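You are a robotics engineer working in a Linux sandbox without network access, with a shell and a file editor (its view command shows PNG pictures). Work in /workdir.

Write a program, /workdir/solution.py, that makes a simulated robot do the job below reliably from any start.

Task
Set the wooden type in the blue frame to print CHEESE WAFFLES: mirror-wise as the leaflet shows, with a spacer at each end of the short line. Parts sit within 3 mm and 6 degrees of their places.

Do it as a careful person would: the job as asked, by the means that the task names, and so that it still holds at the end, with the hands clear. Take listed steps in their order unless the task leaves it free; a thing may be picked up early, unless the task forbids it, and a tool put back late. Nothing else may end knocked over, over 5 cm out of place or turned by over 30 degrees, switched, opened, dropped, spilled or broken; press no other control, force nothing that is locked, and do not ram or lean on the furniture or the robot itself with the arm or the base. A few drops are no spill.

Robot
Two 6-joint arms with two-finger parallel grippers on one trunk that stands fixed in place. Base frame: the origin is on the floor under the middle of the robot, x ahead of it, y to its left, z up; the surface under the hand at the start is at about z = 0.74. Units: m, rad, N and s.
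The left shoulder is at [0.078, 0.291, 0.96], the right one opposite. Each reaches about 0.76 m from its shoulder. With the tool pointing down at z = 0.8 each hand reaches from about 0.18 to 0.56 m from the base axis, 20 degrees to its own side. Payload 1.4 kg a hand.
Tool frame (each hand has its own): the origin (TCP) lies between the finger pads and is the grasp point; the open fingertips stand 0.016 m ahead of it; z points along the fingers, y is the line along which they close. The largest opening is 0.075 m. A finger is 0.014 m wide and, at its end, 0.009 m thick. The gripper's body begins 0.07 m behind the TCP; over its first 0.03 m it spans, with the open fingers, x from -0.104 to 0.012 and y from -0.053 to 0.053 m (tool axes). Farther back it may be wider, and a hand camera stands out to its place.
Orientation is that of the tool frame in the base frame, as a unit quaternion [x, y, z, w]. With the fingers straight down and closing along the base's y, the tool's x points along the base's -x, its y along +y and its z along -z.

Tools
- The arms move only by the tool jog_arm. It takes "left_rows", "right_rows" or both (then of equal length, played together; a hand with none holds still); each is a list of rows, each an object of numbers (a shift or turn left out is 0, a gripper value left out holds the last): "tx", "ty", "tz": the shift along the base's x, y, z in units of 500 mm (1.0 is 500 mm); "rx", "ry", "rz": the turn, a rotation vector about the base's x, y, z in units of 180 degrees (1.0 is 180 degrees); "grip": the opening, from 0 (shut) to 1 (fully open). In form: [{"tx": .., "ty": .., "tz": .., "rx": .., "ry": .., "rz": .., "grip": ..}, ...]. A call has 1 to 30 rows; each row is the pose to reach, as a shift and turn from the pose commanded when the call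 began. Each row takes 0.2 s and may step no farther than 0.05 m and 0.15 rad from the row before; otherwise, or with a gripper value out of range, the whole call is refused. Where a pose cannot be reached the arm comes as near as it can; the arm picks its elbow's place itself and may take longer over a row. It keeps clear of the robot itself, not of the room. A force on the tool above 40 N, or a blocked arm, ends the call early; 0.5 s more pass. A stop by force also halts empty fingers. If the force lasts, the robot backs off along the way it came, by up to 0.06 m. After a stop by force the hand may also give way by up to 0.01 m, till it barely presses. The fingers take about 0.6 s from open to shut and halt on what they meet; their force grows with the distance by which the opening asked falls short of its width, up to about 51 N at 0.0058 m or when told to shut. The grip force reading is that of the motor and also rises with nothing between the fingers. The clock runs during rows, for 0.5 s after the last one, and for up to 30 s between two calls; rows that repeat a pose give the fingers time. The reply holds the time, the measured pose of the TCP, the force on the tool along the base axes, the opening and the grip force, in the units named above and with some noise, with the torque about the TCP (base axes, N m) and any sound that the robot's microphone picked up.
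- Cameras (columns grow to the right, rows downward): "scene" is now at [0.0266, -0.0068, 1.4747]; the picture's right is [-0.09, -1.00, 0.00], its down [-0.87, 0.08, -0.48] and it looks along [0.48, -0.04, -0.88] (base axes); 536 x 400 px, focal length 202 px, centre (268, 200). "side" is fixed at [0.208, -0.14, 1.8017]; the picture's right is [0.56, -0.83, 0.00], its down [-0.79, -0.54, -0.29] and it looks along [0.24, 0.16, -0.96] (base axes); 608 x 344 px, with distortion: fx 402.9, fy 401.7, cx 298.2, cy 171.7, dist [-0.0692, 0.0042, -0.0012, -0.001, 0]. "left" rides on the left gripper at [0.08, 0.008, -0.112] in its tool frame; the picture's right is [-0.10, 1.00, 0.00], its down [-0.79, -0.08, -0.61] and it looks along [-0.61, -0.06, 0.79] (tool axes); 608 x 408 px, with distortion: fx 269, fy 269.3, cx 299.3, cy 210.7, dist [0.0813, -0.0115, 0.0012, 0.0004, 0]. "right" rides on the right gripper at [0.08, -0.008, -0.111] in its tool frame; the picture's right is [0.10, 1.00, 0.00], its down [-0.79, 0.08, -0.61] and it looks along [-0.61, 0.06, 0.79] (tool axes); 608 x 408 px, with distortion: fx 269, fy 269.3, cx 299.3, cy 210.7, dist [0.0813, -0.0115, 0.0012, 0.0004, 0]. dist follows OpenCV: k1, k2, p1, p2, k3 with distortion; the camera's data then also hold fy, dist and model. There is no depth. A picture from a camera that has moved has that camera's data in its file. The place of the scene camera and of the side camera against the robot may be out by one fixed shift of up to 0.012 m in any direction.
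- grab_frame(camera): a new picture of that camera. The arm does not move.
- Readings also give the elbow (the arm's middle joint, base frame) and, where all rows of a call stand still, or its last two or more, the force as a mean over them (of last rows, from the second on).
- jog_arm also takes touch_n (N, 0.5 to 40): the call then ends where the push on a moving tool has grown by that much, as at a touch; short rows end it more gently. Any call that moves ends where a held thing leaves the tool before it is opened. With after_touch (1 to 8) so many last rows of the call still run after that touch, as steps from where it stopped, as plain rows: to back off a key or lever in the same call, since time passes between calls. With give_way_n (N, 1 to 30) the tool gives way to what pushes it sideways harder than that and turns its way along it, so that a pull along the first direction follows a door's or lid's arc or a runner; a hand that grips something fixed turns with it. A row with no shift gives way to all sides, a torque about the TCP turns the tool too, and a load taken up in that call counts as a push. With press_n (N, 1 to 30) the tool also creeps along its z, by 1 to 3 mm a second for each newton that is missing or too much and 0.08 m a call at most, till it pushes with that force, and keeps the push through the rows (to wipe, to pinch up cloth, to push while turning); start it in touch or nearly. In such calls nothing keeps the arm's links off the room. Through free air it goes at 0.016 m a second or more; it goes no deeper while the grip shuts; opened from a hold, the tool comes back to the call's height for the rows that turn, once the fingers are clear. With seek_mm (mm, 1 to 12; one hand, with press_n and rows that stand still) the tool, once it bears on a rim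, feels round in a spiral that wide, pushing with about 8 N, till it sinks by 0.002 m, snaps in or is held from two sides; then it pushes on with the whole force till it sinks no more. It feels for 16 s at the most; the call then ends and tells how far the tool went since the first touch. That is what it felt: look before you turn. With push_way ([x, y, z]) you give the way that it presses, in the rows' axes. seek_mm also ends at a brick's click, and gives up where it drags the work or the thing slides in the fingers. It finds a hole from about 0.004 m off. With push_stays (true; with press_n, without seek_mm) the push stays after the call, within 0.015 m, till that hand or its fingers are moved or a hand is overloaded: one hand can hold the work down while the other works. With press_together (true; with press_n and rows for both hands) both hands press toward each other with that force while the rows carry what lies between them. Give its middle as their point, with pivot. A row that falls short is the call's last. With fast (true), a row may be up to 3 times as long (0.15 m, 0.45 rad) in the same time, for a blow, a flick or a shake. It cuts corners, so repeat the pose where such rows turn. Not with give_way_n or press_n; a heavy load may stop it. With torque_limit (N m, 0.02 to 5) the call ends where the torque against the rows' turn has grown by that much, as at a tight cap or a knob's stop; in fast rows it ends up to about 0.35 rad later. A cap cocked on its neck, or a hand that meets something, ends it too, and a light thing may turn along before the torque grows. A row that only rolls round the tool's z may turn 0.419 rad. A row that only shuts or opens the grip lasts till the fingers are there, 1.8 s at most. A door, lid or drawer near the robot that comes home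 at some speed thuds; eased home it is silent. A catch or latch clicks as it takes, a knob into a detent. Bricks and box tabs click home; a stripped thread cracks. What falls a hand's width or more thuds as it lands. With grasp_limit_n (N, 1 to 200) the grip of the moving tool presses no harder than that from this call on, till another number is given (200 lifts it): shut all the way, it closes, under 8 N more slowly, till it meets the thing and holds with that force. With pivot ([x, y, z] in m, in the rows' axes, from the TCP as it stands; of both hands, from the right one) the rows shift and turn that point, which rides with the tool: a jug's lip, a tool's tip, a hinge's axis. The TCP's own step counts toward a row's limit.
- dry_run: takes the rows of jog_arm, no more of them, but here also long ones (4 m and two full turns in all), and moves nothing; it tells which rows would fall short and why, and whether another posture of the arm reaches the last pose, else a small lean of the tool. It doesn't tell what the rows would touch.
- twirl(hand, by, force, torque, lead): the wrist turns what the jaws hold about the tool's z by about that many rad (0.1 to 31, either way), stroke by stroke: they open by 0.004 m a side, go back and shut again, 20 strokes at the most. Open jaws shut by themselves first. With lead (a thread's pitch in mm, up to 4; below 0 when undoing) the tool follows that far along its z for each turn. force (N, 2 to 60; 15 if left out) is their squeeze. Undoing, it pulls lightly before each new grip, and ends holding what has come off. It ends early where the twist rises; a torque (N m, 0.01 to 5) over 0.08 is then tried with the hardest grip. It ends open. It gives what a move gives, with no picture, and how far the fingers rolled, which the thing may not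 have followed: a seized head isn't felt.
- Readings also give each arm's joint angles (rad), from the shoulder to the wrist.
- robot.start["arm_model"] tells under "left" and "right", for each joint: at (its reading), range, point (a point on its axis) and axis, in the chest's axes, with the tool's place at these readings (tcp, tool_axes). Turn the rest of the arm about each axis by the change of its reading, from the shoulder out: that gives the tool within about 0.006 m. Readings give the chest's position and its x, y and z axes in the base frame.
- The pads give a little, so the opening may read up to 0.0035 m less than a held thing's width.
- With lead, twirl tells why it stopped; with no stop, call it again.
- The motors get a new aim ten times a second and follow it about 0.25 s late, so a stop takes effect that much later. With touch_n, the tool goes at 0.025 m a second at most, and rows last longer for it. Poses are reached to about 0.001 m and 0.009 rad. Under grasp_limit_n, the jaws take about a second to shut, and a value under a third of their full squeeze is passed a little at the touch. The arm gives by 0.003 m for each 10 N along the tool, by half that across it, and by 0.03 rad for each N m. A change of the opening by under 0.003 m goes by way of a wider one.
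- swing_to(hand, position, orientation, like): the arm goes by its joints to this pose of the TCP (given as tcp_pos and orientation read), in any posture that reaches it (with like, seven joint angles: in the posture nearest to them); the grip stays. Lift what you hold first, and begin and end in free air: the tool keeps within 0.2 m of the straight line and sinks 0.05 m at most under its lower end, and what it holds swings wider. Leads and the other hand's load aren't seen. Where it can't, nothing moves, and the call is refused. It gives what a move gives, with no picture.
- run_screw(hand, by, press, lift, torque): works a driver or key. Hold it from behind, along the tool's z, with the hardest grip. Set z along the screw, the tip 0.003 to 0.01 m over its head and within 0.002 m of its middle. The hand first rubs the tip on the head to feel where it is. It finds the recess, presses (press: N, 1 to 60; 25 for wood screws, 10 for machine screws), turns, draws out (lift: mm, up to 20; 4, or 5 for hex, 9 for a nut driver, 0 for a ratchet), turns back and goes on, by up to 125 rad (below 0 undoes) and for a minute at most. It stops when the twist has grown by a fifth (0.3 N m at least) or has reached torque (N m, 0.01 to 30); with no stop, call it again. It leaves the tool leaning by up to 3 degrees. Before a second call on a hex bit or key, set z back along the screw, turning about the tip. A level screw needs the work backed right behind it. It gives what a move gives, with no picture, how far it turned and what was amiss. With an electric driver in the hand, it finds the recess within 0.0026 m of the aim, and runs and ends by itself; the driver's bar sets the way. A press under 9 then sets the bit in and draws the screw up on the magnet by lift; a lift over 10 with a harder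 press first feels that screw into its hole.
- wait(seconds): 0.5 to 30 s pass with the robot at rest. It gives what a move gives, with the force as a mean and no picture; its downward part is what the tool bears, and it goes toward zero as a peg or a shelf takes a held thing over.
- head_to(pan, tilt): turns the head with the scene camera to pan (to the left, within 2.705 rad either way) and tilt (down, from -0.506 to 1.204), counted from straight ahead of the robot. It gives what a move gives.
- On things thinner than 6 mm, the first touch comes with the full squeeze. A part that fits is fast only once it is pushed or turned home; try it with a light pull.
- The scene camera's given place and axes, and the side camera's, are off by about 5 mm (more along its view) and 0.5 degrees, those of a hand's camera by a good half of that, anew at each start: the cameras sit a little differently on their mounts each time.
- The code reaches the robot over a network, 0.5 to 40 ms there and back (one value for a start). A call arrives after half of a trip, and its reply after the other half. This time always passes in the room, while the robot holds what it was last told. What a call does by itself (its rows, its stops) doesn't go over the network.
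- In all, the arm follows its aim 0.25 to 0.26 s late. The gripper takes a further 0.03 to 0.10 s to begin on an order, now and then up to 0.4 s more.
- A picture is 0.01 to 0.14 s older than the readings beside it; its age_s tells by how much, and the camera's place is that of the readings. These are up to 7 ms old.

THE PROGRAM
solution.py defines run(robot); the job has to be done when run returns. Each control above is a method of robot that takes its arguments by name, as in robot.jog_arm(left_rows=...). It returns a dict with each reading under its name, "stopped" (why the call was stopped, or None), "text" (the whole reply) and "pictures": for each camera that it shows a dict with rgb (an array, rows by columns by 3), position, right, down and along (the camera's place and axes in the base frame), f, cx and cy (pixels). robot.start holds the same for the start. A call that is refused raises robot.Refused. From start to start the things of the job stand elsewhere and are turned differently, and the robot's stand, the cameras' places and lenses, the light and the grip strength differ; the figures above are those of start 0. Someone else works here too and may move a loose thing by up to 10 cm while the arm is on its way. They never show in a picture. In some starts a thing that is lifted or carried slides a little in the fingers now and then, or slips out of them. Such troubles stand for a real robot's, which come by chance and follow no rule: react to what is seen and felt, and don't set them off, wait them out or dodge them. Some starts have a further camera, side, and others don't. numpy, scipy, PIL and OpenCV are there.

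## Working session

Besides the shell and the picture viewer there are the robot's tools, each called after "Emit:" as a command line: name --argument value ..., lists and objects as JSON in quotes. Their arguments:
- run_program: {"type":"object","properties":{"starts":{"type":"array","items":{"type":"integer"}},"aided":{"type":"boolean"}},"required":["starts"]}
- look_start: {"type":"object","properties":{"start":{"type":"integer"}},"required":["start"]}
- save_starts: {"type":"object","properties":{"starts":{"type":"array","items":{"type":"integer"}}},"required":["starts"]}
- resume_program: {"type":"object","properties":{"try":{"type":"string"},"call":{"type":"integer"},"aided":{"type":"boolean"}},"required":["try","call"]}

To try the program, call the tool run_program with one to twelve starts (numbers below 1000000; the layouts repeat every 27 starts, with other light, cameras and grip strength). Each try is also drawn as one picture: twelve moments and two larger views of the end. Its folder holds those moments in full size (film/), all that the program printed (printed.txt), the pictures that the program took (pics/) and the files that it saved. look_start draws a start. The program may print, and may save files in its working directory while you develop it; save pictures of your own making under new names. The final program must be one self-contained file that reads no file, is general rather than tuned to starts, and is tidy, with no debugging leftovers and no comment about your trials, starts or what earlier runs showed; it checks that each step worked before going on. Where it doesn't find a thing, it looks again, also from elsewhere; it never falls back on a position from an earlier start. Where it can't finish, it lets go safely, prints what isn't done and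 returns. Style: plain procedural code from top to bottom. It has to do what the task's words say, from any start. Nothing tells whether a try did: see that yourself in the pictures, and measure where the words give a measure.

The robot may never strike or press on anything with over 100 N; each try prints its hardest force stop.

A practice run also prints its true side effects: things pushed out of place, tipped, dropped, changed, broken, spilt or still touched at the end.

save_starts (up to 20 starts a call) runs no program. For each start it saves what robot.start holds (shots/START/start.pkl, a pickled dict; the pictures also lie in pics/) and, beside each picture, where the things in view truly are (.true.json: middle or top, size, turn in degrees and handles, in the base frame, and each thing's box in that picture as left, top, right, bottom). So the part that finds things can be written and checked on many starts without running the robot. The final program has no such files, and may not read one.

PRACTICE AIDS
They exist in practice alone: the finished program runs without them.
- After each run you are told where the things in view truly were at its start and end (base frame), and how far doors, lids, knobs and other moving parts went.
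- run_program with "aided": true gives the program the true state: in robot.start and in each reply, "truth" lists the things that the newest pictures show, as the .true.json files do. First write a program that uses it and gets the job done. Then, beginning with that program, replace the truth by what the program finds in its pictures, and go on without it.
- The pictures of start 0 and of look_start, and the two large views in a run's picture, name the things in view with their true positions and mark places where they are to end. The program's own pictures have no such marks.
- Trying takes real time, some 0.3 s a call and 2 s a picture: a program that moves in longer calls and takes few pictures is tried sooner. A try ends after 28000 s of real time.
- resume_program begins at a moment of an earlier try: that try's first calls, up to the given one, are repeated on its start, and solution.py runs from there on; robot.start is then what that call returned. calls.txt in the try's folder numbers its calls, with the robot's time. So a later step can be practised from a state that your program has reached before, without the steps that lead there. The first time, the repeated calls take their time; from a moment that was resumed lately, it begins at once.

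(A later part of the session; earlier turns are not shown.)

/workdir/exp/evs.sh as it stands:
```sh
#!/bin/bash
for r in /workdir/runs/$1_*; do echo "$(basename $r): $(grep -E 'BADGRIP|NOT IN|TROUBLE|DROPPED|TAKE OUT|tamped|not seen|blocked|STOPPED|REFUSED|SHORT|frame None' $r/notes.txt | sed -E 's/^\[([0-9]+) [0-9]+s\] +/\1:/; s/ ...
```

Emit:
run_program --starts '[577,582,604,609,541,543,544,546,548,549,551,552]'

```text
start 577: the program ran to its end; ended at 1071 s after 623 calls; force stops 0; side effects: none; picture: runs/030_start577/film.png
truly, at the start (base frame, m): type frame middle [0.447, -0.089, 0.751], turned -97.0 degrees; letter c block middle [0.59, -0.493, 0.752], turned 120.0 degrees; letter h block middle [0.359, -0.466, 0.752], turned 157.0 degrees; letter e block middle [0.549, -0.181, 0.752], turned -177.0 degrees; letter e block middle [0.559, -0.028, 0.752], turned 169.0 degrees; letter s block middle [0.445, -0.373, 0.757], turned 143.0 degrees; letter e block middle [0.407, 0.274, 0.752], turned 160.0 degrees; letter w block middle [0.702, 0.023, 0.752], turned 117.0 degrees; letter a block middle [0.622, 0.098, 0.752], turned -68.0 degrees; letter f block middle [0.591, -0.251, 0.752], turned -30.0 degrees; letter f block middle [0.34, 0.011, 0.752], turned 149.0 degrees; letter l block middle [0.434, -0.285, 0.757], turned 134.0 degrees; letter e block middle [0.416, 0.147, 0.757], turned -163.0 degrees; letter s block middle [0.586, -0.101, 0.752], turned 114.0 degrees; metal spacer middle [0.331, -0.153, 0.75], turned 77.0 degrees; metal spacer middle [0.469, 0.133, 0.755], turned -5.0 degrees
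truly, at the end (base frame, m): type frame middle [0.447, -0.089, 0.751], turned -97.0 degrees; letter c block middle [0.467, -0.148, 0.764], turned -97.0 degrees; letter h block middle [0.47, -0.126, 0.764], turned -97.0 degrees; letter e block middle [0.473, -0.104, 0.764], turned -97.0 degrees; letter e block middle [0.426, -0.043, 0.764], turned -97.0 degrees; letter s block middle [0.478, -0.06, 0.764], turned -97.0 degrees; letter e block middle [0.481, -0.038, 0.764], turned -97.0 degrees; letter w block middle [0.412, -0.152, 0.764], turned -97.0 degrees; letter a block middle [0.415, -0.13, 0.764], turned -97.0 degrees; letter f block middle [0.418, -0.108, 0.764], turned -97.0 degrees; letter f block middle [0.421, -0.087, 0.764], turned -97.0 degrees; letter l block middle [0.423, -0.065, 0.764], turned -97.0 degrees; letter e block middle [0.475, -0.082, 0.764], turned -97.0 degrees; letter s block middle [0.428, -0.021, 0.764], turned -97.0 degrees; metal spacer middle [0.465, -0.164, 0.762], turned 83.0 degrees; metal spacer middle [0.483, -0.021, 0.762], turned -98.0 degrees
Both lines are set.

start 582: the program ran to its end; ended at 1077 s after 625 calls; force stops 0; side effects: none; picture: runs/030_start582/film.png
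truly, at the start (base frame, m): type frame middle [0.51, -0.112, 0.751], turned -93.0 degrees; letter c block middle [0.48, -0.244, 0.752], turned 20.0 degrees; letter h block middle [0.586, -0.255, 0.752], turned -39.0 degrees; letter e block middle [0.451, 0.137, 0.757], turned -177.0 degrees; letter e block middle [0.461, -0.317, 0.757], turned 32.0 degrees; letter s block middle [0.662, -0.081, 0.752], turned -45.0 degrees; letter e block middle [0.669, -0.16, 0.752], turned 169.0 degrees; letter w block middle [0.491, 0.083, 0.757], turned -66.0 degrees; letter a block middle [0.436, 0.053, 0.757], turned 4.0 degrees; letter f block middle [0.609, -0.158, 0.752], turned -93.0 degrees; letter f block middle [0.376, -0.044, 0.752], turned -154.0 degrees; letter l block middle [0.45, -0.39, 0.757], turned 114.0 degrees; letter e block middle [0.45, 0.227, 0.752], turned 61.0 degrees; letter s block middle [0.708, -0.484, 0.752], turned 176.0 degrees; metal spacer middle [0.403, -0.243, 0.75], turned -107.0 degrees; metal spacer middle [0.55, 0.24, 0.75], turned -83.0 degrees
truly, at the end (base frame, m): type frame middle [0.51, -0.112, 0.751], turned -93.0 degrees; letter c block middle [0.535, -0.169, 0.764], turned -93.0 degrees; letter h block middle [0.536, -0.147, 0.764], turned 87.0 degrees; letter e block middle [0.538, -0.103, 0.764], turned -93.0 degrees; letter e block middle [0.537, -0.125, 0.764], turned -93.0 degrees; letter s block middle [0.487, -0.046, 0.764], turned -93.0 degrees; letter e block middle [0.486, -0.068, 0.764], turned -93.0 degrees; letter w block middle [0.48, -0.178, 0.764], turned -93.0 degrees; letter a block middle [0.481, -0.156, 0.764], turned -93.0 degrees; letter f block middle [0.484, -0.112, 0.764], turned -93.0 degrees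; letter f block middle [0.482, -0.134, 0.764], turned -93.0 degrees; letter l block middle [0.485, -0.09, 0.764], turned -93.0 degrees; letter e block middle [0.54, -0.059, 0.764], turned -94.0 degrees; letter s block middle [0.539, -0.081, 0.764], turned -93.0 degrees; metal spacer middle [0.534, -0.186, 0.762], turned -93.0 degrees; metal spacer middle [0.541, -0.042, 0.762], turned -96.0 degrees
Both lines are set.

start 604: the program ran to its end; ended at 1029 s after 583 calls; force stops 0; side effects: none; picture: runs/030_start604/film.png
truly, at the start (base frame, m): type frame middle [0.447, -0.089, 0.751], turned -97.0 degrees; letter c block middle [0.59, -0.493, 0.752], turned 120.0 degrees; letter h block middle [0.359, -0.466, 0.752], turned 157.0 degrees; letter e block middle [0.549, -0.181, 0.752], turned -177.0 degrees; letter e block middle [0.559, -0.028, 0.752], turned 169.0 degrees; letter s block middle [0.445, -0.373, 0.757], turned 143.0 degrees; letter e block middle [0.407, 0.274, 0.752], turned 160.0 degrees; letter w block middle [0.702, 0.023, 0.752], turned 117.0 degrees; letter a block middle [0.622, 0.098, 0.752], turned -68.0 degrees; letter f block middle [0.591, -0.251, 0.752], turned -30.0 degrees; letter f block middle [0.34, 0.011, 0.752], turned 149.0 degrees; letter l block middle [0.434, -0.285, 0.757], turned 134.0 degrees; letter e block middle [0.416, 0.147, 0.757], turned -163.0 degrees; letter s block middle [0.586, -0.101, 0.752], turned 114.0 degrees; metal spacer middle [0.331, -0.153, 0.75], turned 77.0 degrees; metal spacer middle [0.469, 0.133, 0.755], turned -5.0 degrees
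truly, at the end (base frame, m): type frame middle [0.447, -0.089, 0.751], turned -97.0 degrees; letter c block middle [0.467, -0.147, 0.764], turned -97.0 degrees; letter h block middle [0.47, -0.126, 0.764], turned -97.0 degrees; letter e block middle [0.473, -0.104, 0.764], turned -97.0 degrees; letter e block middle [0.426, -0.043, 0.764], turned -97.0 degrees; letter s block middle [0.478, -0.06, 0.764], turned -97.0 degrees; letter e block middle [0.481, -0.038, 0.764], turned -96.0 degrees; letter w block middle [0.412, -0.152, 0.764], turned -97.0 degrees; letter a block middle [0.415, -0.13, 0.764], turned -97.0 degrees; letter f block middle [0.418, -0.108, 0.764], turned -97.0 degrees; letter f block middle [0.42, -0.087, 0.764], turned -97.0 degrees; letter l block middle [0.423, -0.065, 0.764], turned -97.0 degrees; letter e block middle [0.475, -0.082, 0.764], turned -97.0 degrees; letter s block middle [0.428, -0.021, 0.764], turned 84.0 degrees; metal spacer middle [0.465, -0.164, 0.762], turned 83.0 degrees; metal spacer middle [0.482, -0.022, 0.762], turned -96.0 degrees
Both lines are set.

start 609: the program ran to its end; ended at 1027 s after 580 calls; force stops 0; side effects: none; picture: runs/030_start609/film.png
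truly, at the start (base frame, m): type frame middle [0.51, -0.112, 0.751], turned -93.0 degrees; letter c block middle [0.48, -0.244, 0.752], turned 20.0 degrees; letter h block middle [0.586, -0.255, 0.752], turned -39.0 degrees; letter e block middle [0.451, 0.137, 0.757], turned -177.0 degrees; letter e block middle [0.461, -0.317, 0.757], turned 32.0 degrees; letter s block middle [0.662, -0.081, 0.752], turned -45.0 degrees; letter e block middle [0.669, -0.16, 0.752], turned 169.0 degrees; letter w block middle [0.491, 0.083, 0.757], turned -66.0 degrees; letter a block middle [0.436, 0.053, 0.757], turned 4.0 degrees; letter f block middle [0.609, -0.158, 0.752], turned -93.0 degrees; letter f block middle [0.376, -0.044, 0.752], turned -154.0 degrees; letter l block middle [0.45, -0.39, 0.757], turned 114.0 degrees; letter e block middle [0.45, 0.227, 0.752], turned 61.0 degrees; letter s block middle [0.708, -0.484, 0.752], turned 176.0 degrees; metal spacer middle [0.403, -0.243, 0.75], turned -107.0 degrees; metal spacer middle [0.55, 0.24, 0.75], turned -83.0 degrees
truly, at the end (base frame, m): type frame middle [0.51, -0.112, 0.751], turned -93.0 degrees; letter c block middle [0.535, -0.169, 0.764], turned -93.0 degrees; letter h block middle [0.536, -0.147, 0.764], turned 87.0 degrees; letter e block middle [0.538, -0.103, 0.764], turned -93.0 degrees; letter e block middle [0.537, -0.125, 0.764], turned -93.0 degrees; letter s block middle [0.487, -0.046, 0.764], turned -93.0 degrees; letter e block middle [0.486, -0.068, 0.764], turned -93.0 degrees; letter w block middle [0.48, -0.178, 0.764], turned -93.0 degrees; letter a block middle [0.481, -0.156, 0.764], turned -93.0 degrees; letter f block middle [0.484, -0.112, 0.764], turned -93.0 degrees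; letter f block middle [0.482, -0.134, 0.764], turned -93.0 degrees; letter l block middle [0.485, -0.09, 0.764], turned -93.0 degrees; letter e block middle [0.54, -0.059, 0.764], turned -93.0 degrees; letter s block middle [0.539, -0.081, 0.764], turned -93.0 degrees; metal spacer middle [0.534, -0.186, 0.762], turned -93.0 degrees; metal spacer middle [0.541, -0.043, 0.762], turned -93.0 degrees
Both lines are set.

start 541: the program ran to its end; ended at 973 s after 537 calls; force stops 0; side effects: none; picture: runs/030_start541/film.png
truly, at the start (base frame, m): type frame middle [0.438, -0.107, 0.751], turned -91.0 degrees; letter c block middle [0.601, -0.115, 0.752], turned 33.0 degrees; letter h block middle [0.557, -0.497, 0.752], turned -24.0 degrees; letter e block middle [0.327, 0.054, 0.752], turned 80.0 degrees; letter e block middle [0.473, -0.488, 0.752], turned 37.0 degrees; letter s block middle [0.445, -0.326, 0.757], turned -4.0 degrees; letter e block middle [0.547, 0.013, 0.752], turned -101.0 degrees; letter w block middle [0.607, 0.214, 0.752], turned -145.0 degrees; letter a block middle [0.468, 0.318, 0.752], turned 179.0 degrees; letter f block middle [0.345, -0.469, 0.752], turned 57.0 degrees; letter f block middle [0.597, 0.108, 0.752], turned 8.0 degrees; letter l block middle [0.649, -0.31, 0.752], turned -35.0 degrees; letter e block middle [0.547, -0.197, 0.752], turned 41.0 degrees; letter s block middle [0.623, -0.171, 0.752], turned 158.0 degrees; metal spacer middle [0.341, -0.194, 0.75], turned -153.0 degrees; metal spacer middle [0.417, 0.081, 0.755], turned 174.0 degrees
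truly, at the end (base frame, m): type frame middle [0.438, -0.107, 0.751], turned -91.0 degrees; letter c block middle [0.464, -0.164, 0.764], turned -91.0 degrees; letter h block middle [0.464, -0.142, 0.764], turned 89.0 degrees; letter e block middle [0.466, -0.054, 0.764], turned -91.0 degrees; letter e block middle [0.465, -0.12, 0.764], turned -91.0 degrees; letter s block middle [0.465, -0.076, 0.764], turned 89.0 degrees; letter e block middle [0.412, -0.064, 0.764], turned -91.0 degrees; letter w block middle [0.41, -0.174, 0.764], turned -91.0 degrees; letter a block middle [0.41, -0.152, 0.764], turned -91.0 degrees; letter f block middle [0.41, -0.13, 0.764], turned -91.0 degrees; letter f block middle [0.411, -0.108, 0.764], turned -91.0 degrees; letter l block middle [0.411, -0.086, 0.764], turned -91.0 degrees; letter e block middle [0.465, -0.098, 0.764], turned -91.0 degrees; letter s block middle [0.412, -0.042, 0.764], turned 89.0 degrees; metal spacer middle [0.464, -0.18, 0.762], turned 89.0 degrees; metal spacer middle [0.466, -0.037, 0.762], turned 89.0 degrees
Both lines are set.

start 543: the program ran to its end; ended at 949 s after 537 calls; force stops 0; side effects: none; picture: runs/030_start543/film.png
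truly, at the start (base frame, m): type frame middle [0.45, -0.114, 0.751], turned -89.0 degrees; letter c block middle [0.348, -0.49, 0.752], turned -102.0 degrees; letter h block middle [0.438, -0.319, 0.757], turned 70.0 degrees; letter e block middle [0.324, -0.006, 0.752], turned -119.0 degrees; letter e block middle [0.606, -0.338, 0.752], turned -23.0 degrees; letter s block middle [0.354, -0.162, 0.752], turned 98.0 degrees; letter e block middle [0.601, 0.031, 0.752], turned -125.0 degrees; letter w block middle [0.612, 0.092, 0.752], turned 67.0 degrees; letter a block middle [0.476, 0.303, 0.752], turned 138.0 degrees; letter f block middle [0.582, -0.113, 0.752], turned 12.0 degrees; letter f block middle [0.42, 0.084, 0.757], turned -21.0 degrees; letter l block middle [0.59, -0.169, 0.752], turned 106.0 degrees; letter e block middle [0.318, 0.145, 0.752], turned 175.0 degrees; letter s block middle [0.32, -0.236, 0.752], turned 171.0 degrees; metal spacer middle [0.342, -0.09, 0.75], turned -112.0 degrees; metal spacer middle [0.564, 0.122, 0.75], turned 175.0 degrees
truly, at the end (base frame, m): type frame middle [0.45, -0.114, 0.751], turned -89.0 degrees; letter c block middle [0.477, -0.17, 0.764], turned -90.0 degrees; letter h block middle [0.477, -0.148, 0.764], turned 90.0 degrees; letter e block middle [0.477, -0.125, 0.764], turned -90.0 degrees; letter e block middle [0.476, -0.059, 0.764], turned -90.0 degrees; letter s block middle [0.422, -0.049, 0.764], turned 91.0 degrees; letter e block middle [0.423, -0.071, 0.764], turned -89.0 degrees; letter w block middle [0.424, -0.181, 0.764], turned -89.0 degrees; letter a block middle [0.423, -0.159, 0.764], turned -89.0 degrees; letter f block middle [0.423, -0.115, 0.764], turned -89.0 degrees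; letter f block middle [0.423, -0.137, 0.764], turned -89.0 degrees; letter l block middle [0.423, -0.093, 0.764], turned -89.0 degrees; letter e block middle [0.477, -0.103, 0.764], turned -90.0 degrees; letter s block middle [0.476, -0.081, 0.764], turned -90.0 degrees; metal spacer middle [0.477, -0.186, 0.762], turned 91.0 degrees; metal spacer middle [0.476, -0.043, 0.762], turned 90.0 degrees
Both lines are set.

start 544: the program ran to its end; ended at 920 s after 513 calls; force stops 0; side effects: none; picture: runs/030_start544/film.png
truly, at the start (base frame, m): type frame middle [0.425, -0.01, 0.751], turned 12.0 degrees; letter c block middle [0.383, -0.353, 0.752], turned 87.0 degrees; letter h block middle [0.533, -0.121, 0.752], turned 90.0 degrees; letter e block middle [0.516, 0.358, 0.752], turned 19.0 degrees; letter e block middle [0.378, -0.203, 0.757], turned 98.0 degrees; letter s block middle [0.387, -0.256, 0.757], turned 42.0 degrees; letter e block middle [0.515, 0.102, 0.752], turned -60.0 degrees; letter w block middle [0.349, 0.214, 0.757], turned 165.0 degrees; letter a block middle [0.405, 0.225, 0.757], turned 86.0 degrees; letter f block middle [0.62, -0.31, 0.752], turned 164.0 degrees; letter f block middle [0.319, 0.379, 0.752], turned -179.0 degrees; letter l block middle [0.343, -0.426, 0.752], turned 142.0 degrees; letter e block middle [0.464, 0.099, 0.752], turned 53.0 degrees; letter s block middle [0.463, -0.23, 0.757], turned 22.0 degrees; metal spacer middle [0.283, -0.009, 0.75], turned -169.0 degrees; metal spacer middle [0.666, 0.327, 0.75], turned -95.0 degrees
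truly, at the end (base frame, m): type frame middle [0.425, -0.01, 0.751], turned 12.0 degrees; letter c block middle [0.376, -0.048, 0.764], turned -168.0 degrees; letter h block middle [0.397, -0.043, 0.764], turned -168.0 degrees; letter e block middle [0.483, -0.025, 0.764], turned -168.0 degrees; letter e block middle [0.419, -0.038, 0.764], turned -168.0 degrees; letter s block middle [0.462, -0.03, 0.764], turned 12.0 degrees; letter e block middle [0.461, 0.026, 0.764], turned -168.0 degrees; letter w block middle [0.354, 0.003, 0.764], turned -168.0 degrees; letter a block middle [0.375, 0.007, 0.764], turned -168.0 degrees; letter f block middle [0.418, 0.017, 0.764], turned -168.0 degrees; letter f block middle [0.397, 0.012, 0.764], turned -168.0 degrees; letter l block middle [0.44, 0.021, 0.764], turned -168.0 degrees; letter e block middle [0.44, -0.034, 0.764], turned -168.0 degrees; letter s block middle [0.483, 0.03, 0.764], turned 12.0 degrees; metal spacer middle [0.36, -0.052, 0.762], turned 12.0 degrees; metal spacer middle [0.499, -0.021, 0.762], turned -169.0 degrees
Both lines are set.

start 546: the program ran to its end; ended at 838 s after 475 calls; force stops 0; side effects: none; picture: runs/030_start546/film.png
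truly, at the start (base frame, m): type frame middle [0.373, 0.027, 0.751], turned -126.0 degrees; letter c block middle [0.386, -0.24, 0.757], turned -159.0 degrees; letter h block middle [0.549, -0.27, 0.752], turned 69.0 degrees; letter e block middle [0.267, 0.2, 0.752], turned -154.0 degrees; letter e block middle [0.455, -0.335, 0.752], turned -84.0 degrees; letter s block middle [0.401, -0.144, 0.757], turned -161.0 degrees; letter e block middle [0.268, 0.352, 0.752], turned -119.0 degrees; letter w block middle [0.538, 0.174, 0.752], turned -35.0 degrees; letter a block middle [0.524, -0.01, 0.752], turned 108.0 degrees; letter f block middle [0.439, -0.203, 0.757], turned -22.0 degrees; letter f block middle [0.522, 0.092, 0.752], turned -109.0 degrees; letter l block middle [0.534, -0.116, 0.752], turned 116.0 degrees; letter e block middle [0.322, 0.439, 0.752], turned -36.0 degrees; letter s block middle [0.539, -0.063, 0.752], turned -121.0 degrees; metal spacer middle [0.33, -0.19, 0.755], turned 100.0 degrees; metal spacer middle [0.566, 0.307, 0.75], turned 129.0 degrees
truly, at the end (base frame, m): type frame middle [0.373, 0.027, 0.751], turned -126.0 degrees; letter c block middle [0.362, -0.034, 0.764], turned -126.0 degrees; letter h block middle [0.375, -0.016, 0.764], turned 54.0 degrees; letter e block middle [0.376, 0.078, 0.764], turned -125.0 degrees; letter e block middle [0.388, 0.002, 0.764], turned -126.0 degrees; letter s block middle [0.414, 0.037, 0.764], turned -126.0 degrees; letter e block middle [0.426, 0.055, 0.764], turned -126.0 degrees; letter w block middle [0.312, -0.012, 0.764], turned -126.0 degrees; letter a block middle [0.325, 0.006, 0.764], turned -126.0 degrees; letter f block middle [0.351, 0.042, 0.764], turned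 -125.0 degrees; letter f block middle [0.337, 0.024, 0.764], turned -126.0 degrees; letter l block middle [0.363, 0.06, 0.764], turned -125.0 degrees; letter e block middle [0.4, 0.02, 0.764], turned -126.0 degrees; letter s block middle [0.389, 0.096, 0.764], turned -125.0 degrees; metal spacer middle [0.436, 0.069, 0.762], turned 54.0 degrees; metal spacer middle [0.353, -0.048, 0.762], turned 54.0 degrees
Both lines are set.

start 548: the program ran to its end; ended at 856 s after 485 calls; force stops 0; side effects: none; picture: runs/030_start548/film.png
truly, at the start (base frame, m): type frame middle [0.338, 0.05, 0.751], turned -90.0 degrees; letter c block middle [0.332, -0.343, 0.752], turned -171.0 degrees; letter h block middle [0.313, -0.17, 0.757], turned 120.0 degrees; letter e block middle [0.473, 0.33, 0.752], turned 56.0 degrees; letter e block middle [0.469, -0.014, 0.752], turned 102.0 degrees; letter s block middle [0.393, -0.356, 0.752], turned -157.0 degrees; letter e block middle [0.479, 0.418, 0.752], turned -174.0 degrees; letter w block middle [0.245, 0.161, 0.752], turned -132.0 degrees; letter a block middle [0.519, 0.218, 0.752], turned -144.0 degrees; letter f block middle [0.229, -0.071, 0.752], turned -171.0 degrees; letter f block middle [0.475, 0.078, 0.752], turned -61.0 degrees; letter l block middle [0.564, -0.228, 0.752], turned 114.0 degrees; letter e block middle [0.468, 0.139, 0.752], turned -26.0 degrees; letter s block middle [0.482, -0.081, 0.752], turned 96.0 degrees; metal spacer middle [0.313, -0.125, 0.755], turned -121.0 degrees; metal spacer middle [0.414, 0.336, 0.755], turned -22.0 degrees
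truly, at the end (base frame, m): type frame middle [0.338, 0.05, 0.751], turned -90.0 degrees; letter c block middle [0.365, -0.006, 0.764], turned -90.0 degrees; letter h block middle [0.365, 0.016, 0.764], turned -90.0 degrees; letter e block middle [0.311, 0.093, 0.764], turned -90.0 degrees; letter e block middle [0.365, 0.06, 0.764], turned -90.0 degrees; letter s block middle [0.365, 0.082, 0.764], turned -90.0 degrees; letter e block middle [0.365, 0.104, 0.764], turned -90.0 degrees; letter w block middle [0.311, -0.017, 0.764], turned -90.0 degrees; letter a block middle [0.311, 0.005, 0.764], turned -90.0 degrees; letter f block middle [0.311, 0.049, 0.764], turned -90.0 degrees; letter f block middle [0.311, 0.027, 0.764], turned -90.0 degrees; letter l block middle [0.311, 0.071, 0.764], turned -90.0 degrees; letter e block middle [0.365, 0.038, 0.764], turned -90.0 degrees; letter s block middle [0.311, 0.115, 0.764], turned 90.0 degrees; metal spacer middle [0.365, -0.023, 0.762], turned -90.0 degrees; metal spacer middle [0.365, 0.12, 0.762], turned -90.0 degrees
Both lines are set.

start 549: the program ran to its end; ended at 1061 s after 589 calls; force stops 0; side effects: none; picture: runs/030_start549/film.png
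truly, at the start (base frame, m): type frame middle [0.486, -0.06, 0.751], turned -87.0 degrees; letter c block middle [0.642, -0.007, 0.752], turned -135.0 degrees; letter h block middle [0.612, -0.457, 0.752], turned -178.0 degrees; letter e block middle [0.395, -0.059, 0.752], turned 179.0 degrees; letter e block middle [0.39, -0.161, 0.752], turned -32.0 degrees; letter s block middle [0.57, -0.416, 0.752], turned 79.0 degrees; letter e block middle [0.455, 0.34, 0.752], turned 133.0 degrees; letter w block middle [0.385, 0.021, 0.752], turned 117.0 degrees; letter a block middle [0.666, 0.111, 0.752], turned -6.0 degrees; letter f block middle [0.51, -0.226, 0.757], turned -35.0 degrees; letter f block middle [0.564, 0.324, 0.752], turned -129.0 degrees; letter l block middle [0.608, -0.116, 0.752], turned -10.0 degrees; letter e block middle [0.381, 0.209, 0.752], turned -178.0 degrees; letter s block middle [0.517, -0.282, 0.757], turned -21.0 degrees; metal spacer middle [0.449, -0.273, 0.755], turned -156.0 degrees; metal spacer middle [0.675, 0.217, 0.75], turned -82.0 degrees
truly, at the end (base frame, m): type frame middle [0.486, -0.06, 0.751], turned -87.0 degrees; letter c block middle [0.516, -0.114, 0.764], turned -87.0 degrees; letter h block middle [0.514, -0.092, 0.764], turned -87.0 degrees; letter e block middle [0.513, -0.07, 0.764], turned -87.0 degrees; letter e block middle [0.512, -0.048, 0.764], turned -87.0 degrees; letter s block middle [0.455, 0.004, 0.764], turned 93.0 degrees; letter e block middle [0.51, -0.005, 0.764], turned -87.0 degrees; letter w block middle [0.462, -0.128, 0.764], turned -87.0 degrees; letter a block middle [0.461, -0.106, 0.764], turned -87.0 degrees; letter f block middle [0.46, -0.084, 0.764], turned -87.0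 degrees; letter f block middle [0.459, -0.062, 0.764], turned -87.0 degrees; letter l block middle [0.458, -0.04, 0.764], turned -87.0 degrees; letter e block middle [0.456, -0.018, 0.764], turned -87.0 degrees; letter s block middle [0.511, -0.026, 0.764], turned 93.0 degrees; metal spacer middle [0.516, -0.131, 0.762], turned 93.0 degrees; metal spacer middle [0.509, 0.012, 0.762], turned 93.0 degrees
Both lines are set.

start 551: the program ran to its end; ended at 862 s after 509 calls; force stops 0; side effects: none; picture: runs/030_start551/film.png
truly, at the start (base frame, m): type frame middle [0.385, -0.118, 0.751], turned -86.0 degrees; letter c block middle [0.509, -0.016, 0.752], turned 69.0 degrees; letter h block middle [0.282, -0.16, 0.752], turned 123.0 degrees; letter e block middle [0.501, -0.166, 0.752], turned -138.0 degrees; letter e block middle [0.273, -0.429, 0.752], turned 118.0 degrees; letter s block middle [0.386, -0.389, 0.757], turned -19.0 degrees; letter e block middle [0.28, -0.019, 0.752], turned -19.0 degrees; letter w block middle [0.281, 0.182, 0.752], turned 179.0 degrees; letter a block middle [0.552, -0.12, 0.752], turned -144.0 degrees; letter f block middle [0.336, -0.492, 0.752], turned 122.0 degrees; letter f block middle [0.273, 0.084, 0.752], turned -52.0 degrees; letter l block middle [0.513, -0.457, 0.752], turned -51.0 degrees; letter e block middle [0.387, 0.078, 0.757], turned -175.0 degrees; letter s block middle [0.525, -0.345, 0.752], turned -10.0 degrees; metal spacer middle [0.287, -0.219, 0.75], turned 134.0 degrees; metal spacer middle [0.613, 0.264, 0.75], turned 96.0 degrees
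truly, at the end (base frame, m): type frame middle [0.385, -0.118, 0.751], turned -86.0 degrees; letter c block middle [0.416, -0.172, 0.764], turned -85.0 degrees; letter h block middle [0.415, -0.15, 0.764], turned -85.0 degrees; letter e block middle [0.413, -0.128, 0.764], turned -85.0 degrees; letter e block middle [0.355, -0.077, 0.764], turned -85.0 degrees; letter s block middle [0.409, -0.084, 0.764], turned 95.0 degrees; letter e block middle [0.407, -0.062, 0.764], turned -85.0 degrees; letter w block middle [0.363, -0.187, 0.764], turned -85.0 degrees; letter a block middle [0.361, -0.165, 0.764], turned -85.0 degrees; letter f block middle [0.36, -0.143, 0.764], turned -85.0 degrees; letter f block middle [0.358, -0.121, 0.764], turned -85.0 degrees; letter l block middle [0.356, -0.099, 0.764], turned -85.0 degrees; letter e block middle [0.411, -0.106, 0.764], turned -85.0 degrees; letter s block middle [0.353, -0.055, 0.764], turned 95.0 degrees; metal spacer middle [0.417, -0.188, 0.762], turned 95.0 degrees; metal spacer middle [0.406, -0.045, 0.762], turned -85.0 degrees
Both lines are set.

start 552: the program ran to its end; ended at 1220 s after 657 calls; force stops 0; side effects: none; picture: runs/030_start552/film.png
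truly, at the start (base frame, m): type frame middle [0.505, 0.029, 0.751], turned -102.0 degrees; letter c block middle [0.666, -0.355, 0.752], turned -58.0 degrees; letter h block middle [0.503, -0.2, 0.757], turned -158.0 degrees; letter e block middle [0.369, 0.236, 0.752], turned -26.0 degrees; letter e block middle [0.618, -0.005, 0.752], turned 164.0 degrees; letter s block middle [0.533, -0.279, 0.757], turned 164.0 degrees; letter e block middle [0.438, 0.234, 0.757], turned -69.0 degrees; letter w block middle [0.383, -0.001, 0.752], turned 99.0 degrees; letter a block middle [0.647, 0.063, 0.752], turned -143.0 degrees; letter f block middle [0.634, -0.213, 0.752], turned -149.0 degrees; letter f block middle [0.382, 0.097, 0.752], turned 5.0 degrees; letter l block middle [0.5, -0.404, 0.752], turned -74.0 degrees; letter e block middle [0.618, -0.069, 0.752], turned 127.0 degrees; letter s block middle [0.526, -0.113, 0.752], turned 89.0 degrees; metal spacer middle [0.445, -0.213, 0.755], turned -127.0 degrees; metal spacer middle [0.562, 0.223, 0.755], turned 22.0 degrees
truly, at the end (base frame, m): type frame middle [0.505, 0.029, 0.751], turned -102.0 degrees; letter c block middle [0.52, -0.031, 0.764], turned -101.0 degrees; letter h block middle [0.525, -0.01, 0.764], turned -101.0 degrees; letter e block middle [0.533, 0.033, 0.764], turned -101.0 degrees; letter e block middle [0.542, 0.077, 0.764], turned -101.0 degrees; letter s block middle [0.538, 0.055, 0.764], turned -101.0 degrees; letter e block middle [0.529, 0.012, 0.764], turned -101.0 degrees; letter w block middle [0.465, -0.031, 0.764], turned -102.0 degrees; letter a block middle [0.47, -0.01, 0.764], turned -102.0 degrees; letter f block middle [0.478, 0.033, 0.764], turned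 -102.0 degrees; letter f block middle [0.474, 0.012, 0.764], turned -102.0 degrees; letter l block middle [0.482, 0.055, 0.764], turned -102.0 degrees; letter e block middle [0.487, 0.077, 0.764], turned -102.0 degrees; letter s block middle [0.491, 0.098, 0.764], turned 78.0 degrees; metal spacer middle [0.517, -0.047, 0.762], turned -102.0 degrees; metal spacer middle [0.546, 0.093, 0.762], turned -102.0 degrees
Both lines are set.
```

```bash
cd /workdir; cp -r src src_030; bash exp/evs.sh 030; cd exp; python3 z41.py 030 | cut -c1-150; grep -c REOPEN ../runs/030_*/notes.txt | grep -v ":0"; grep -h cpu ../runs/030_*/notes.txt | tr '\n' ' '
```

```text
030_start541: 411:not seen L ;
030_start543: 
030_start544: 462:frame None;481:not seen S ;
030_start546: 268:TROUBLE;432:frame None;
030_start548: 341:not seen F ;
030_start549: 
030_start551: 
030_start552: 330:NOT IN;341:NOT IN;352:NOT IN;358:TROUBLE;381:NOT IN;596:frame None;
030_start577: 329:blocked ;342:blocked ;352:BADGRIP;360:not seen W ;
030_start582: 344:BADGRIP;
030_start604: 324:blocked ;
030_start609: 
030_start541 r -8.0 low [] floor nan deeper 1.4 held 1.2 edge z [  5.4  -8.1  -7.9  -9.3  -9.9  -9.9 -10.8]
030_start541 l -24.0 low [] floor nan deeper -1.0 held 0.9 edge z [  9.9  -9.   -9.6 -11.  -11.7  -8.4 -11.7]
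030_start543 r 0.0 low [0.6 3.4 8.4] floor 4.0 deeper 0.1 held 4.8 edge z [ 6.1 -7.3 -7.5 -8.3 -9.  -8.6 -9.2]
030_start543 l -24.0 low [] floor nan deeper -0.6 held -0.5 edge z [  9.2  -7.9  -8.3  -9.4 -10.1  -7.4  -9.5]
030_start544 l -8.0 low [0.4 2.5 7.9] floor 3.3 deeper -1.0 held -3.1 edge z [ 4.8 -4.6 -6.4 -7.9 -8.3 -7.7 -7.6]
030_start544 l -39.0 low [] floor nan deeper -1.5 held None edge z []
030_start544 r -16.0 low [0.3 3.3 8.8] floor 4.0 deeper 2.0 held -1.7 edge z [ -3.6  -8.3  -7.2 -10.  -10.9 -11.  -10.1]
030_start546 l -8.0 low [ 0.6  1.4  5.7 11. ] floor 0.9 deeper -1.3 held 0.5 edge z [  1.5  -9.8  -9.4 -11.8 -11.2 -10.3 -11.3]
030_start546 r -24.0 low [] floor nan deeper 1.2 held -0.3 edge z [-3.8 -8.2 -7.5 -9.3 -9.6 -9.7 -9.7]
030_start548 r 0.0 low [] floor nan deeper 0.0 held -0.8 edge z [  3.8  -8.2  -8.7 -10.8 -11.  -11.2 -11.7]
030_start548 l 0.0 low [] floor nan deeper -1.3 held 1.4 edge z [  4.4  -9.2  -8.6 -11.6 -11.7 -11.4 -11.6]
030_start549 r 0.0 low [ 0.1  1.   6.  11.2] floor 1.3 deeper 0.4 held 1.8 edge z [  4.5  -8.   -7.8 -10.  -10.3  -9.6 -10. ]
030_start549 l -39.0 low [] floor nan deeper 1.2 held None edge z []
030_start549 l -24.0 low [-2.2  0.3  5.9 11. ] floor 0.3 deeper 0.6 held -1.3 edge z [ 6.3 -7.1 -7.4 -8.7 -9.2 -8.  -8.8]
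030_start551 r 0.0 low [] floor nan deeper -0.1 held 1.4 edge z [  7.8  -8.5  -8.4 -10.7 -10.7  -9.9 -10.5]
030_start551 l -32.0 low [-0.3  1.7  6.2] floor 1.0 deeper 1.4 held None edge z []
030_start551 l -8.0 low [ 1.2  0.7  5.9 11.4] floor 1.3 deeper -1.5 held -0.0 edge z [ 6.5 -7.1 -7.6 -8.6 -9.3 -6.9 -9.9]
030_start552 r -24.0 low [-1.7  1.   6.  11.2] floor 0.6 deeper -1.6 held -0.5 edge z [  4.   -8.5  -8.7 -10.5 -10.2 -10.8 -11.2]
030_start552 l -24.0 low [] floor nan deeper 1.4 held -2.0 edge z [ 6.1 -8.2 -6.3 -8.9 -9.7  3.5 -4.6 21.   5.8 -6.9 -7.3 -8.8 -9.6  5.2 -1.7 32.2  7.
030_start552 l 9.0 low [] floor nan deeper 1.2 held -1.9 edge z [  3.7  -8.   -7.9  -9.9 -10.7  -0.3  -4.5  25.9   2.3  -7.7  -7.2  -9.3  -9.5  -1.8  
030_start577 r 0.0 low [-1.4  2.6  7.3] floor 2.7 deeper 0.7 held -1.6 edge z [ 2.  -7.2 -8.4 -9.5 -9.7 -9.5 -9.8]
030_start577 l -24.0 low [1.4 1.  6.6] floor 1.6 deeper -1.6 held -0.4 edge z [ 6.2 -7.3 -7.8 -9.3 -8.8 -6.9 -9. ]
030_start582 r 0.0 low [2.4 1.5 6.6] floor 2.2 deeper 0.6 held -2.1 edge z [  5.2  -7.5  -8.   -9.4 -10.   -8.8 -11.2]
030_start582 l 0.0 low [0.8 4.5 6.8] floor 2.2 deeper -0.6 held None edge z []
030_start582 r -24.0 low [ 0.8  4.6 10.1] floor 5.1 deeper 5.1 held None edge z []
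030_start582 r -24.0 low [ 1.5  5.8 11.4] floor 6.4 deeper -0.7 held -1.6 edge z [  1.9  -8.7  -7.5 -10.5 -11.2 -10.5  -9.9]
030_start604 r 0.0 low [-1.8  1.8  7.3] floor 2.9 deeper 1.3 held -2.5 edge z [ 2.8 -6.3 -7.5 -8.4 -9.  -8.9 -9.2]
030_start604 l -24.0 low [ 0.4  1.7  5.6 11.2] floor 0.7 deeper -1.4 held 0.1 edge z [ 7.7 -7.  -7.2 -8.7 -8.9 -6.  -9. ]
030_start609 r 0.0 low [-0.6  1.2  6.3] floor 1.9 deeper -0.5 held -3.2 edge z [ 2.5 -6.3 -7.6 -9.7 -9.9 -8.5 -9.4]
030_start609 l 0.0 low [0.5 0.9 6.4] floor 1.9 deeper 0.9 held None edge z []
030_start609 r -24.0 low [ 0.5  5.5 10.8] floor 5.8 deeper 2.0 held -1.3 edge z [ 1.8 -7.9 -6.2 -9.6 -9.2 -7.5 -9.2]
blocks [[  0.2 -10.5 -10.9 -12.9 -12.9 -12.6 -13.2]
 [  5.   -8.8  -8.6 -10.8 -11.2 -10.5 -11.2]
 [  8.6  -6.4  -5.5  -8.4  -8.8  -7.7  -8.7]] [-4.1 -1.2  1.1]
../runs/030_start577/notes.txt:1
[537 973s] cpu 66.6296 [537 949s] cpu 58.7906 [513 920s] cpu 53.5532 [475 838s] cpu 58.3728 [485 856s] cpu 46.3409 [589 1061s] cpu 63.2907 [509 862s] cpu 56.4549 [657 1220s] cpu 75.2576 [623 1071s] cpu 61.4592 [625 1077s] cpu 70.5772 [583 1029s] cpu 59.5589 [580 1027s] cpu 71.3137 
```

```bash
cd /workdir; show(){ awk -v a=$2 -v b=$3 '{c=substr($1,2)+0} c>=a && c<=b' runs/$1/notes.txt | grep -v -E "settle" | cut -c1-140; }; show 030_start552 310 395 | grep -v "in place [A-Z]"; echo; show 030_start546 255 272; echo; show 030_start582 328 346; echo;  awk -v a=318 -v b=364 '{c=substr($1,2)+0} c>=a && c<=b' runs/030_start577/notes.txt | cut -c1-140
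```

```text
[311 568s]   pinpoint 0.86 [   0.    1.   -3. -120.]
[313 570s]   pinpoint 0.82 [ 2. -1. -3. -0.]
[313 570s]   feel 0.6403 0.2441
[318 578s]   gripped 27.1 [ 1.9 -0.8  1.4 -1.9 -5.1 -1.5]
[322 585s]   held 0.85 [  2.2  -0.2  -0.3  -2.6 -43.8  63.4]
[322 585s]   frame [ 1.1 -0.8 -1.5 -3.1  4.1 -0.3]
[323 589s]    edge 2.2 -6.7 6.1
[324 591s]    edge 1.5 -2.2 -8.2
[325 593s]    edge 2.3 -0.9 -6.3
[326 597s]    edge 1.9 0.8 -8.9
[327 599s]    edge 1.2 -1.4 -9.7
[328 601s]    edge 3.0 -7.0 3.5
[329 603s]    edge 2.5 -4.5 -4.6
[330 606s]    edge -1.5 -7.3 21.0
[330 606s]   NOT IN
[333 609s]   held 0.84 [-1.5  0.2 -0.6 14.1 65.9 13.2]
[333 609s]   frame [-0.1  0.3 -1.  -3.9  2.7  1.1]
[334 613s]    edge 4.1 -10.3 5.8
[335 615s]    edge 2.7 -6.2 -6.9
[336 617s]    edge 2.8 -0.3 -7.3
[337 621s]    edge 2.2 0.8 -8.8
[338 623s]    edge 1.4 -0.5 -9.6
[339 625s]    edge 3.8 -11.5 5.2
[340 626s]    edge 3.7 -7.8 -1.7
[341 629s]    edge 1.2 -14.0 32.2
[341 629s]   NOT IN
[344 633s]   held 0.89 [  1.1  -0.2  -2.  -16.5 -13.  -25.2]
[344 633s]   frame [ 0.2  0.2 -1.  -3.2  1.6 -0.5]
[345 637s]    edge 4.4 -8.1 7.6
[346 639s]    edge 3.0 -0.4 -7.8
[347 641s]    edge 3.0 -0.1 -7.2
[348 645s]    edge 1.7 1.7 -9.5
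[349 647s]    edge 2.1 -1.2 -9.4
[350 649s]    edge 4.3 -12.5 7.9
[351 651s]    edge 3.3 -8.6 -1.7
[352 653s]    edge 1.9 -18.9 45.9
[352 653s]   NOT IN
[355 661s]   put [  4.6   0.1   1.4  -0.5 -12.8  -2.2] [0.551 0.259 0.745]
[358 665s] TROUBLE
[360 668s]   in place _ 0.9 -0.5 -0.1
[360 668s] PROOF [ 0.   0.1 -0.1  0.1  0.1 -0.1 -0.1]
[360 668s] PLAN _ left True 2.7967 [9. 0.] 0.5949 [0.546  0.2589]
[362 673s]   pinpoint 0.96 [ -1.  -4.  -3. -40.]
[364 675s]   pinpoint 0.92 [ 1.  1. -3. 40.]
[364 675s]   feel 1.1599 2.2122
[369 682s]   gripped 26.8 [ 0.9  0.8  1.2  2.7 -4.3  1.7]
[373 691s]   held 0.88 [ -1.1   0.2  -1.6  -6.8 -12.4  11.5]
[373 691s]   frame [ 0.1 -1.8 -1.8 -2.4  5.6 -2.7]
[374 695s]    edge 2.1 -5.4 3.7
[375 697s]    edge 0.8 -2.2 -8.0
[376 699s]    edge 0.6 0.3 -7.9
[377 703s]    edge 1.6 2.1 -9.9
[378 705s]    edge 0.5 -0.4 -10.7
[379 707s]    edge 1.4 -6.0 -0.3
[380 709s]    edge 2.0 -3.6 -4.5
[381 711s]    edge -0.9 -6.1 25.9
[381 711s]   NOT IN
[384 715s]   held 0.88 [ -1.2   0.2  -1.9  -7.1 -11.3  10.8]
[384 715s]   frame [-0.2 -0.6 -2.6 -2.6  5.2  1.2]
[385 718s]    edge 2.1 -5.4 2.3
[386 721s]    edge 0.1 -4.9 -7.7
[387 723s]    edge 0.4 -0.8 -7.2
[388 727s]    edge 1.8 1.5 -9.3
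[389 728s]    edge 0.9 -0.9 -9.5
[390 731s]    edge 1.6 -2.7 -1.8
[391 732s]    edge 1.3 0.4 -9.8
[395 738s]   in place _ 0.9 -0.4 0.7
[395 738s] PLAN W left True 0.9565 [0. 0.] 0.0 [ 0.3781 -0.0033]

[257 449s]   held 0.96 [-0.8 -0.1 -0.3  8.6 68.5 -5.9]
[257 449s]   frame [ 0.4  0.9  0.2 -7.1 -3.5 -4.1]
[258 453s]    edge -2.4 -5.3 -3.8
[259 455s]    edge -2.4 -4.3 -8.2
[260 457s]    edge -2.8 -1.6 -7.5
[261 461s]    edge -3.4 1.4 -9.3
[262 463s]    edge -3.1 -0.1 -9.6
[263 465s]    edge -2.5 -1.5 -9.7
[264 467s]    edge -4.4 -0.1 -9.7
[268 471s]   in place _ 0.57 2.4 0.1
[268 471s] TROUBLE
[271 479s]   in place _ 0.9 -0.2 0.4
[271 479s]   in place C 0.96 -0.4 -0.2
[271 479s]   in place H 0.96 -0.6 0.0
[271 479s]   in place E 0.96 -0.8 0.0
[271 479s]   in place E 0.95 -0.6 -0.2
[271 479s]   in place S 0.96 -0.4 0.2
[271 479s]   in place E 0.95 -0.6 0.2
[271 479s]   in place _ 0.9 0.0 0.3
[271 479s] PROOF [ 0.3 -0.3 -0.1 -0.1 -0.3  0.1  0.1  0.2]
[271 479s] PLAN W left True 0.098 [-8.  0.] 0.098 [0.52   0.1983]

[331 583s]    low [ 0.9  0.9 -0.8 -0.1 -0.3  0.2]
[332 584s]    low [ 0.8  1.8 -4.6 -1.6 -1.9  1.3]
[333 585s]   FLOOR 5.1 [  1.2   1.4 -10.1  -1.7  -1.9   0.3]
[344 599s]   gripped 28.1 [  3.7   4.2   5.1  13.7 -13.3   0.3]
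[344 599s] BADGRIP

[318 549s]    edge 1.7 0.3 -8.8
[319 551s]    edge 3.1 -0.3 -6.9
[320 553s]    edge 2.0 0.9 -9.0
[324 558s]   in place _ 0.9 -1.4 0.3
[324 558s] PLAN W left False 9.5318 [-49.  12.] 3.2732 [0.6988 0.0232]
[326 562s]   pinpoint 0.92 [  0.   1.  -5. -10.]
[328 568s]    settle [-0.2  0.2 -1.1  1.7  5.8 -2.5]
[329 570s]   blocked [ -6.1   3.1 -10.6  12.7  31.8   0.9]
[331 572s]    settle [  4.5  -1.5  10.5 -11.9 -24.    0.9]
[332 573s]    settle [-0.6  0.7 -3.3  1.5  6.4  0.9]
[334 576s]    settle [-0.3  0.6 -2.9 -0.5  2.   0.9]
[335 577s]    settle [-2.6  1.6 -2.1  6.2 17.1  0.9]
[336 578s]    settle [-2.6  1.6 -2.1  6.2 17.1  0.9]
[337 579s]    settle [-1.   0.9 -2.   1.7  6.8  0.9]
[338 580s]    settle [-1.5  1.1 -3.1 -0.3  2.4  0.9]
[341 584s]   REOPEN True
[342 585s]   blocked [ -4.6   2.4 -13.7  11.8  29.8   0.9]
[344 588s]    settle [-0.2  0.4  0.2 -0.5  2.7 -0.3]
[345 589s]    settle [-2.1  1.2 -3.4  2.   8.5 -0.3]
[346 590s]    settle [-2.2  1.2 -4.   3.9 12.9 -0.3]
[347 592s]    settle [-2.3  1.7 -2.5  4.1 10.2  1.3]
[348 593s]    settle [-2.7  1.8 -3.8  4.9 12.   1.3]
[349 594s]    settle [-1.4  1.2 -4.   2.8  7.3  1.3]
[352 598s]   gripped 0.0 [-6.5 -1.2  0.8  4.9 40.2 -2. ]
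[352 598s] BADGRIP
[358 604s] PLAN W left False 11.5047 [-49.  12.] 3.2732 [0.6992 0.025 ]
[360 608s] not seen W [0.6992 0.025  0.735 ]
[360 608s] PLAN W left False 3.8631 [-49.   0.] 1.0745 [0.6892 0.0566]
[362 613s]   pinpoint 0.86 [ -7.  -5.   2. -23.]
[364 619s]    settle [ 1.2 -1.3  3.2 -3.  -5.5 -4.3]
```

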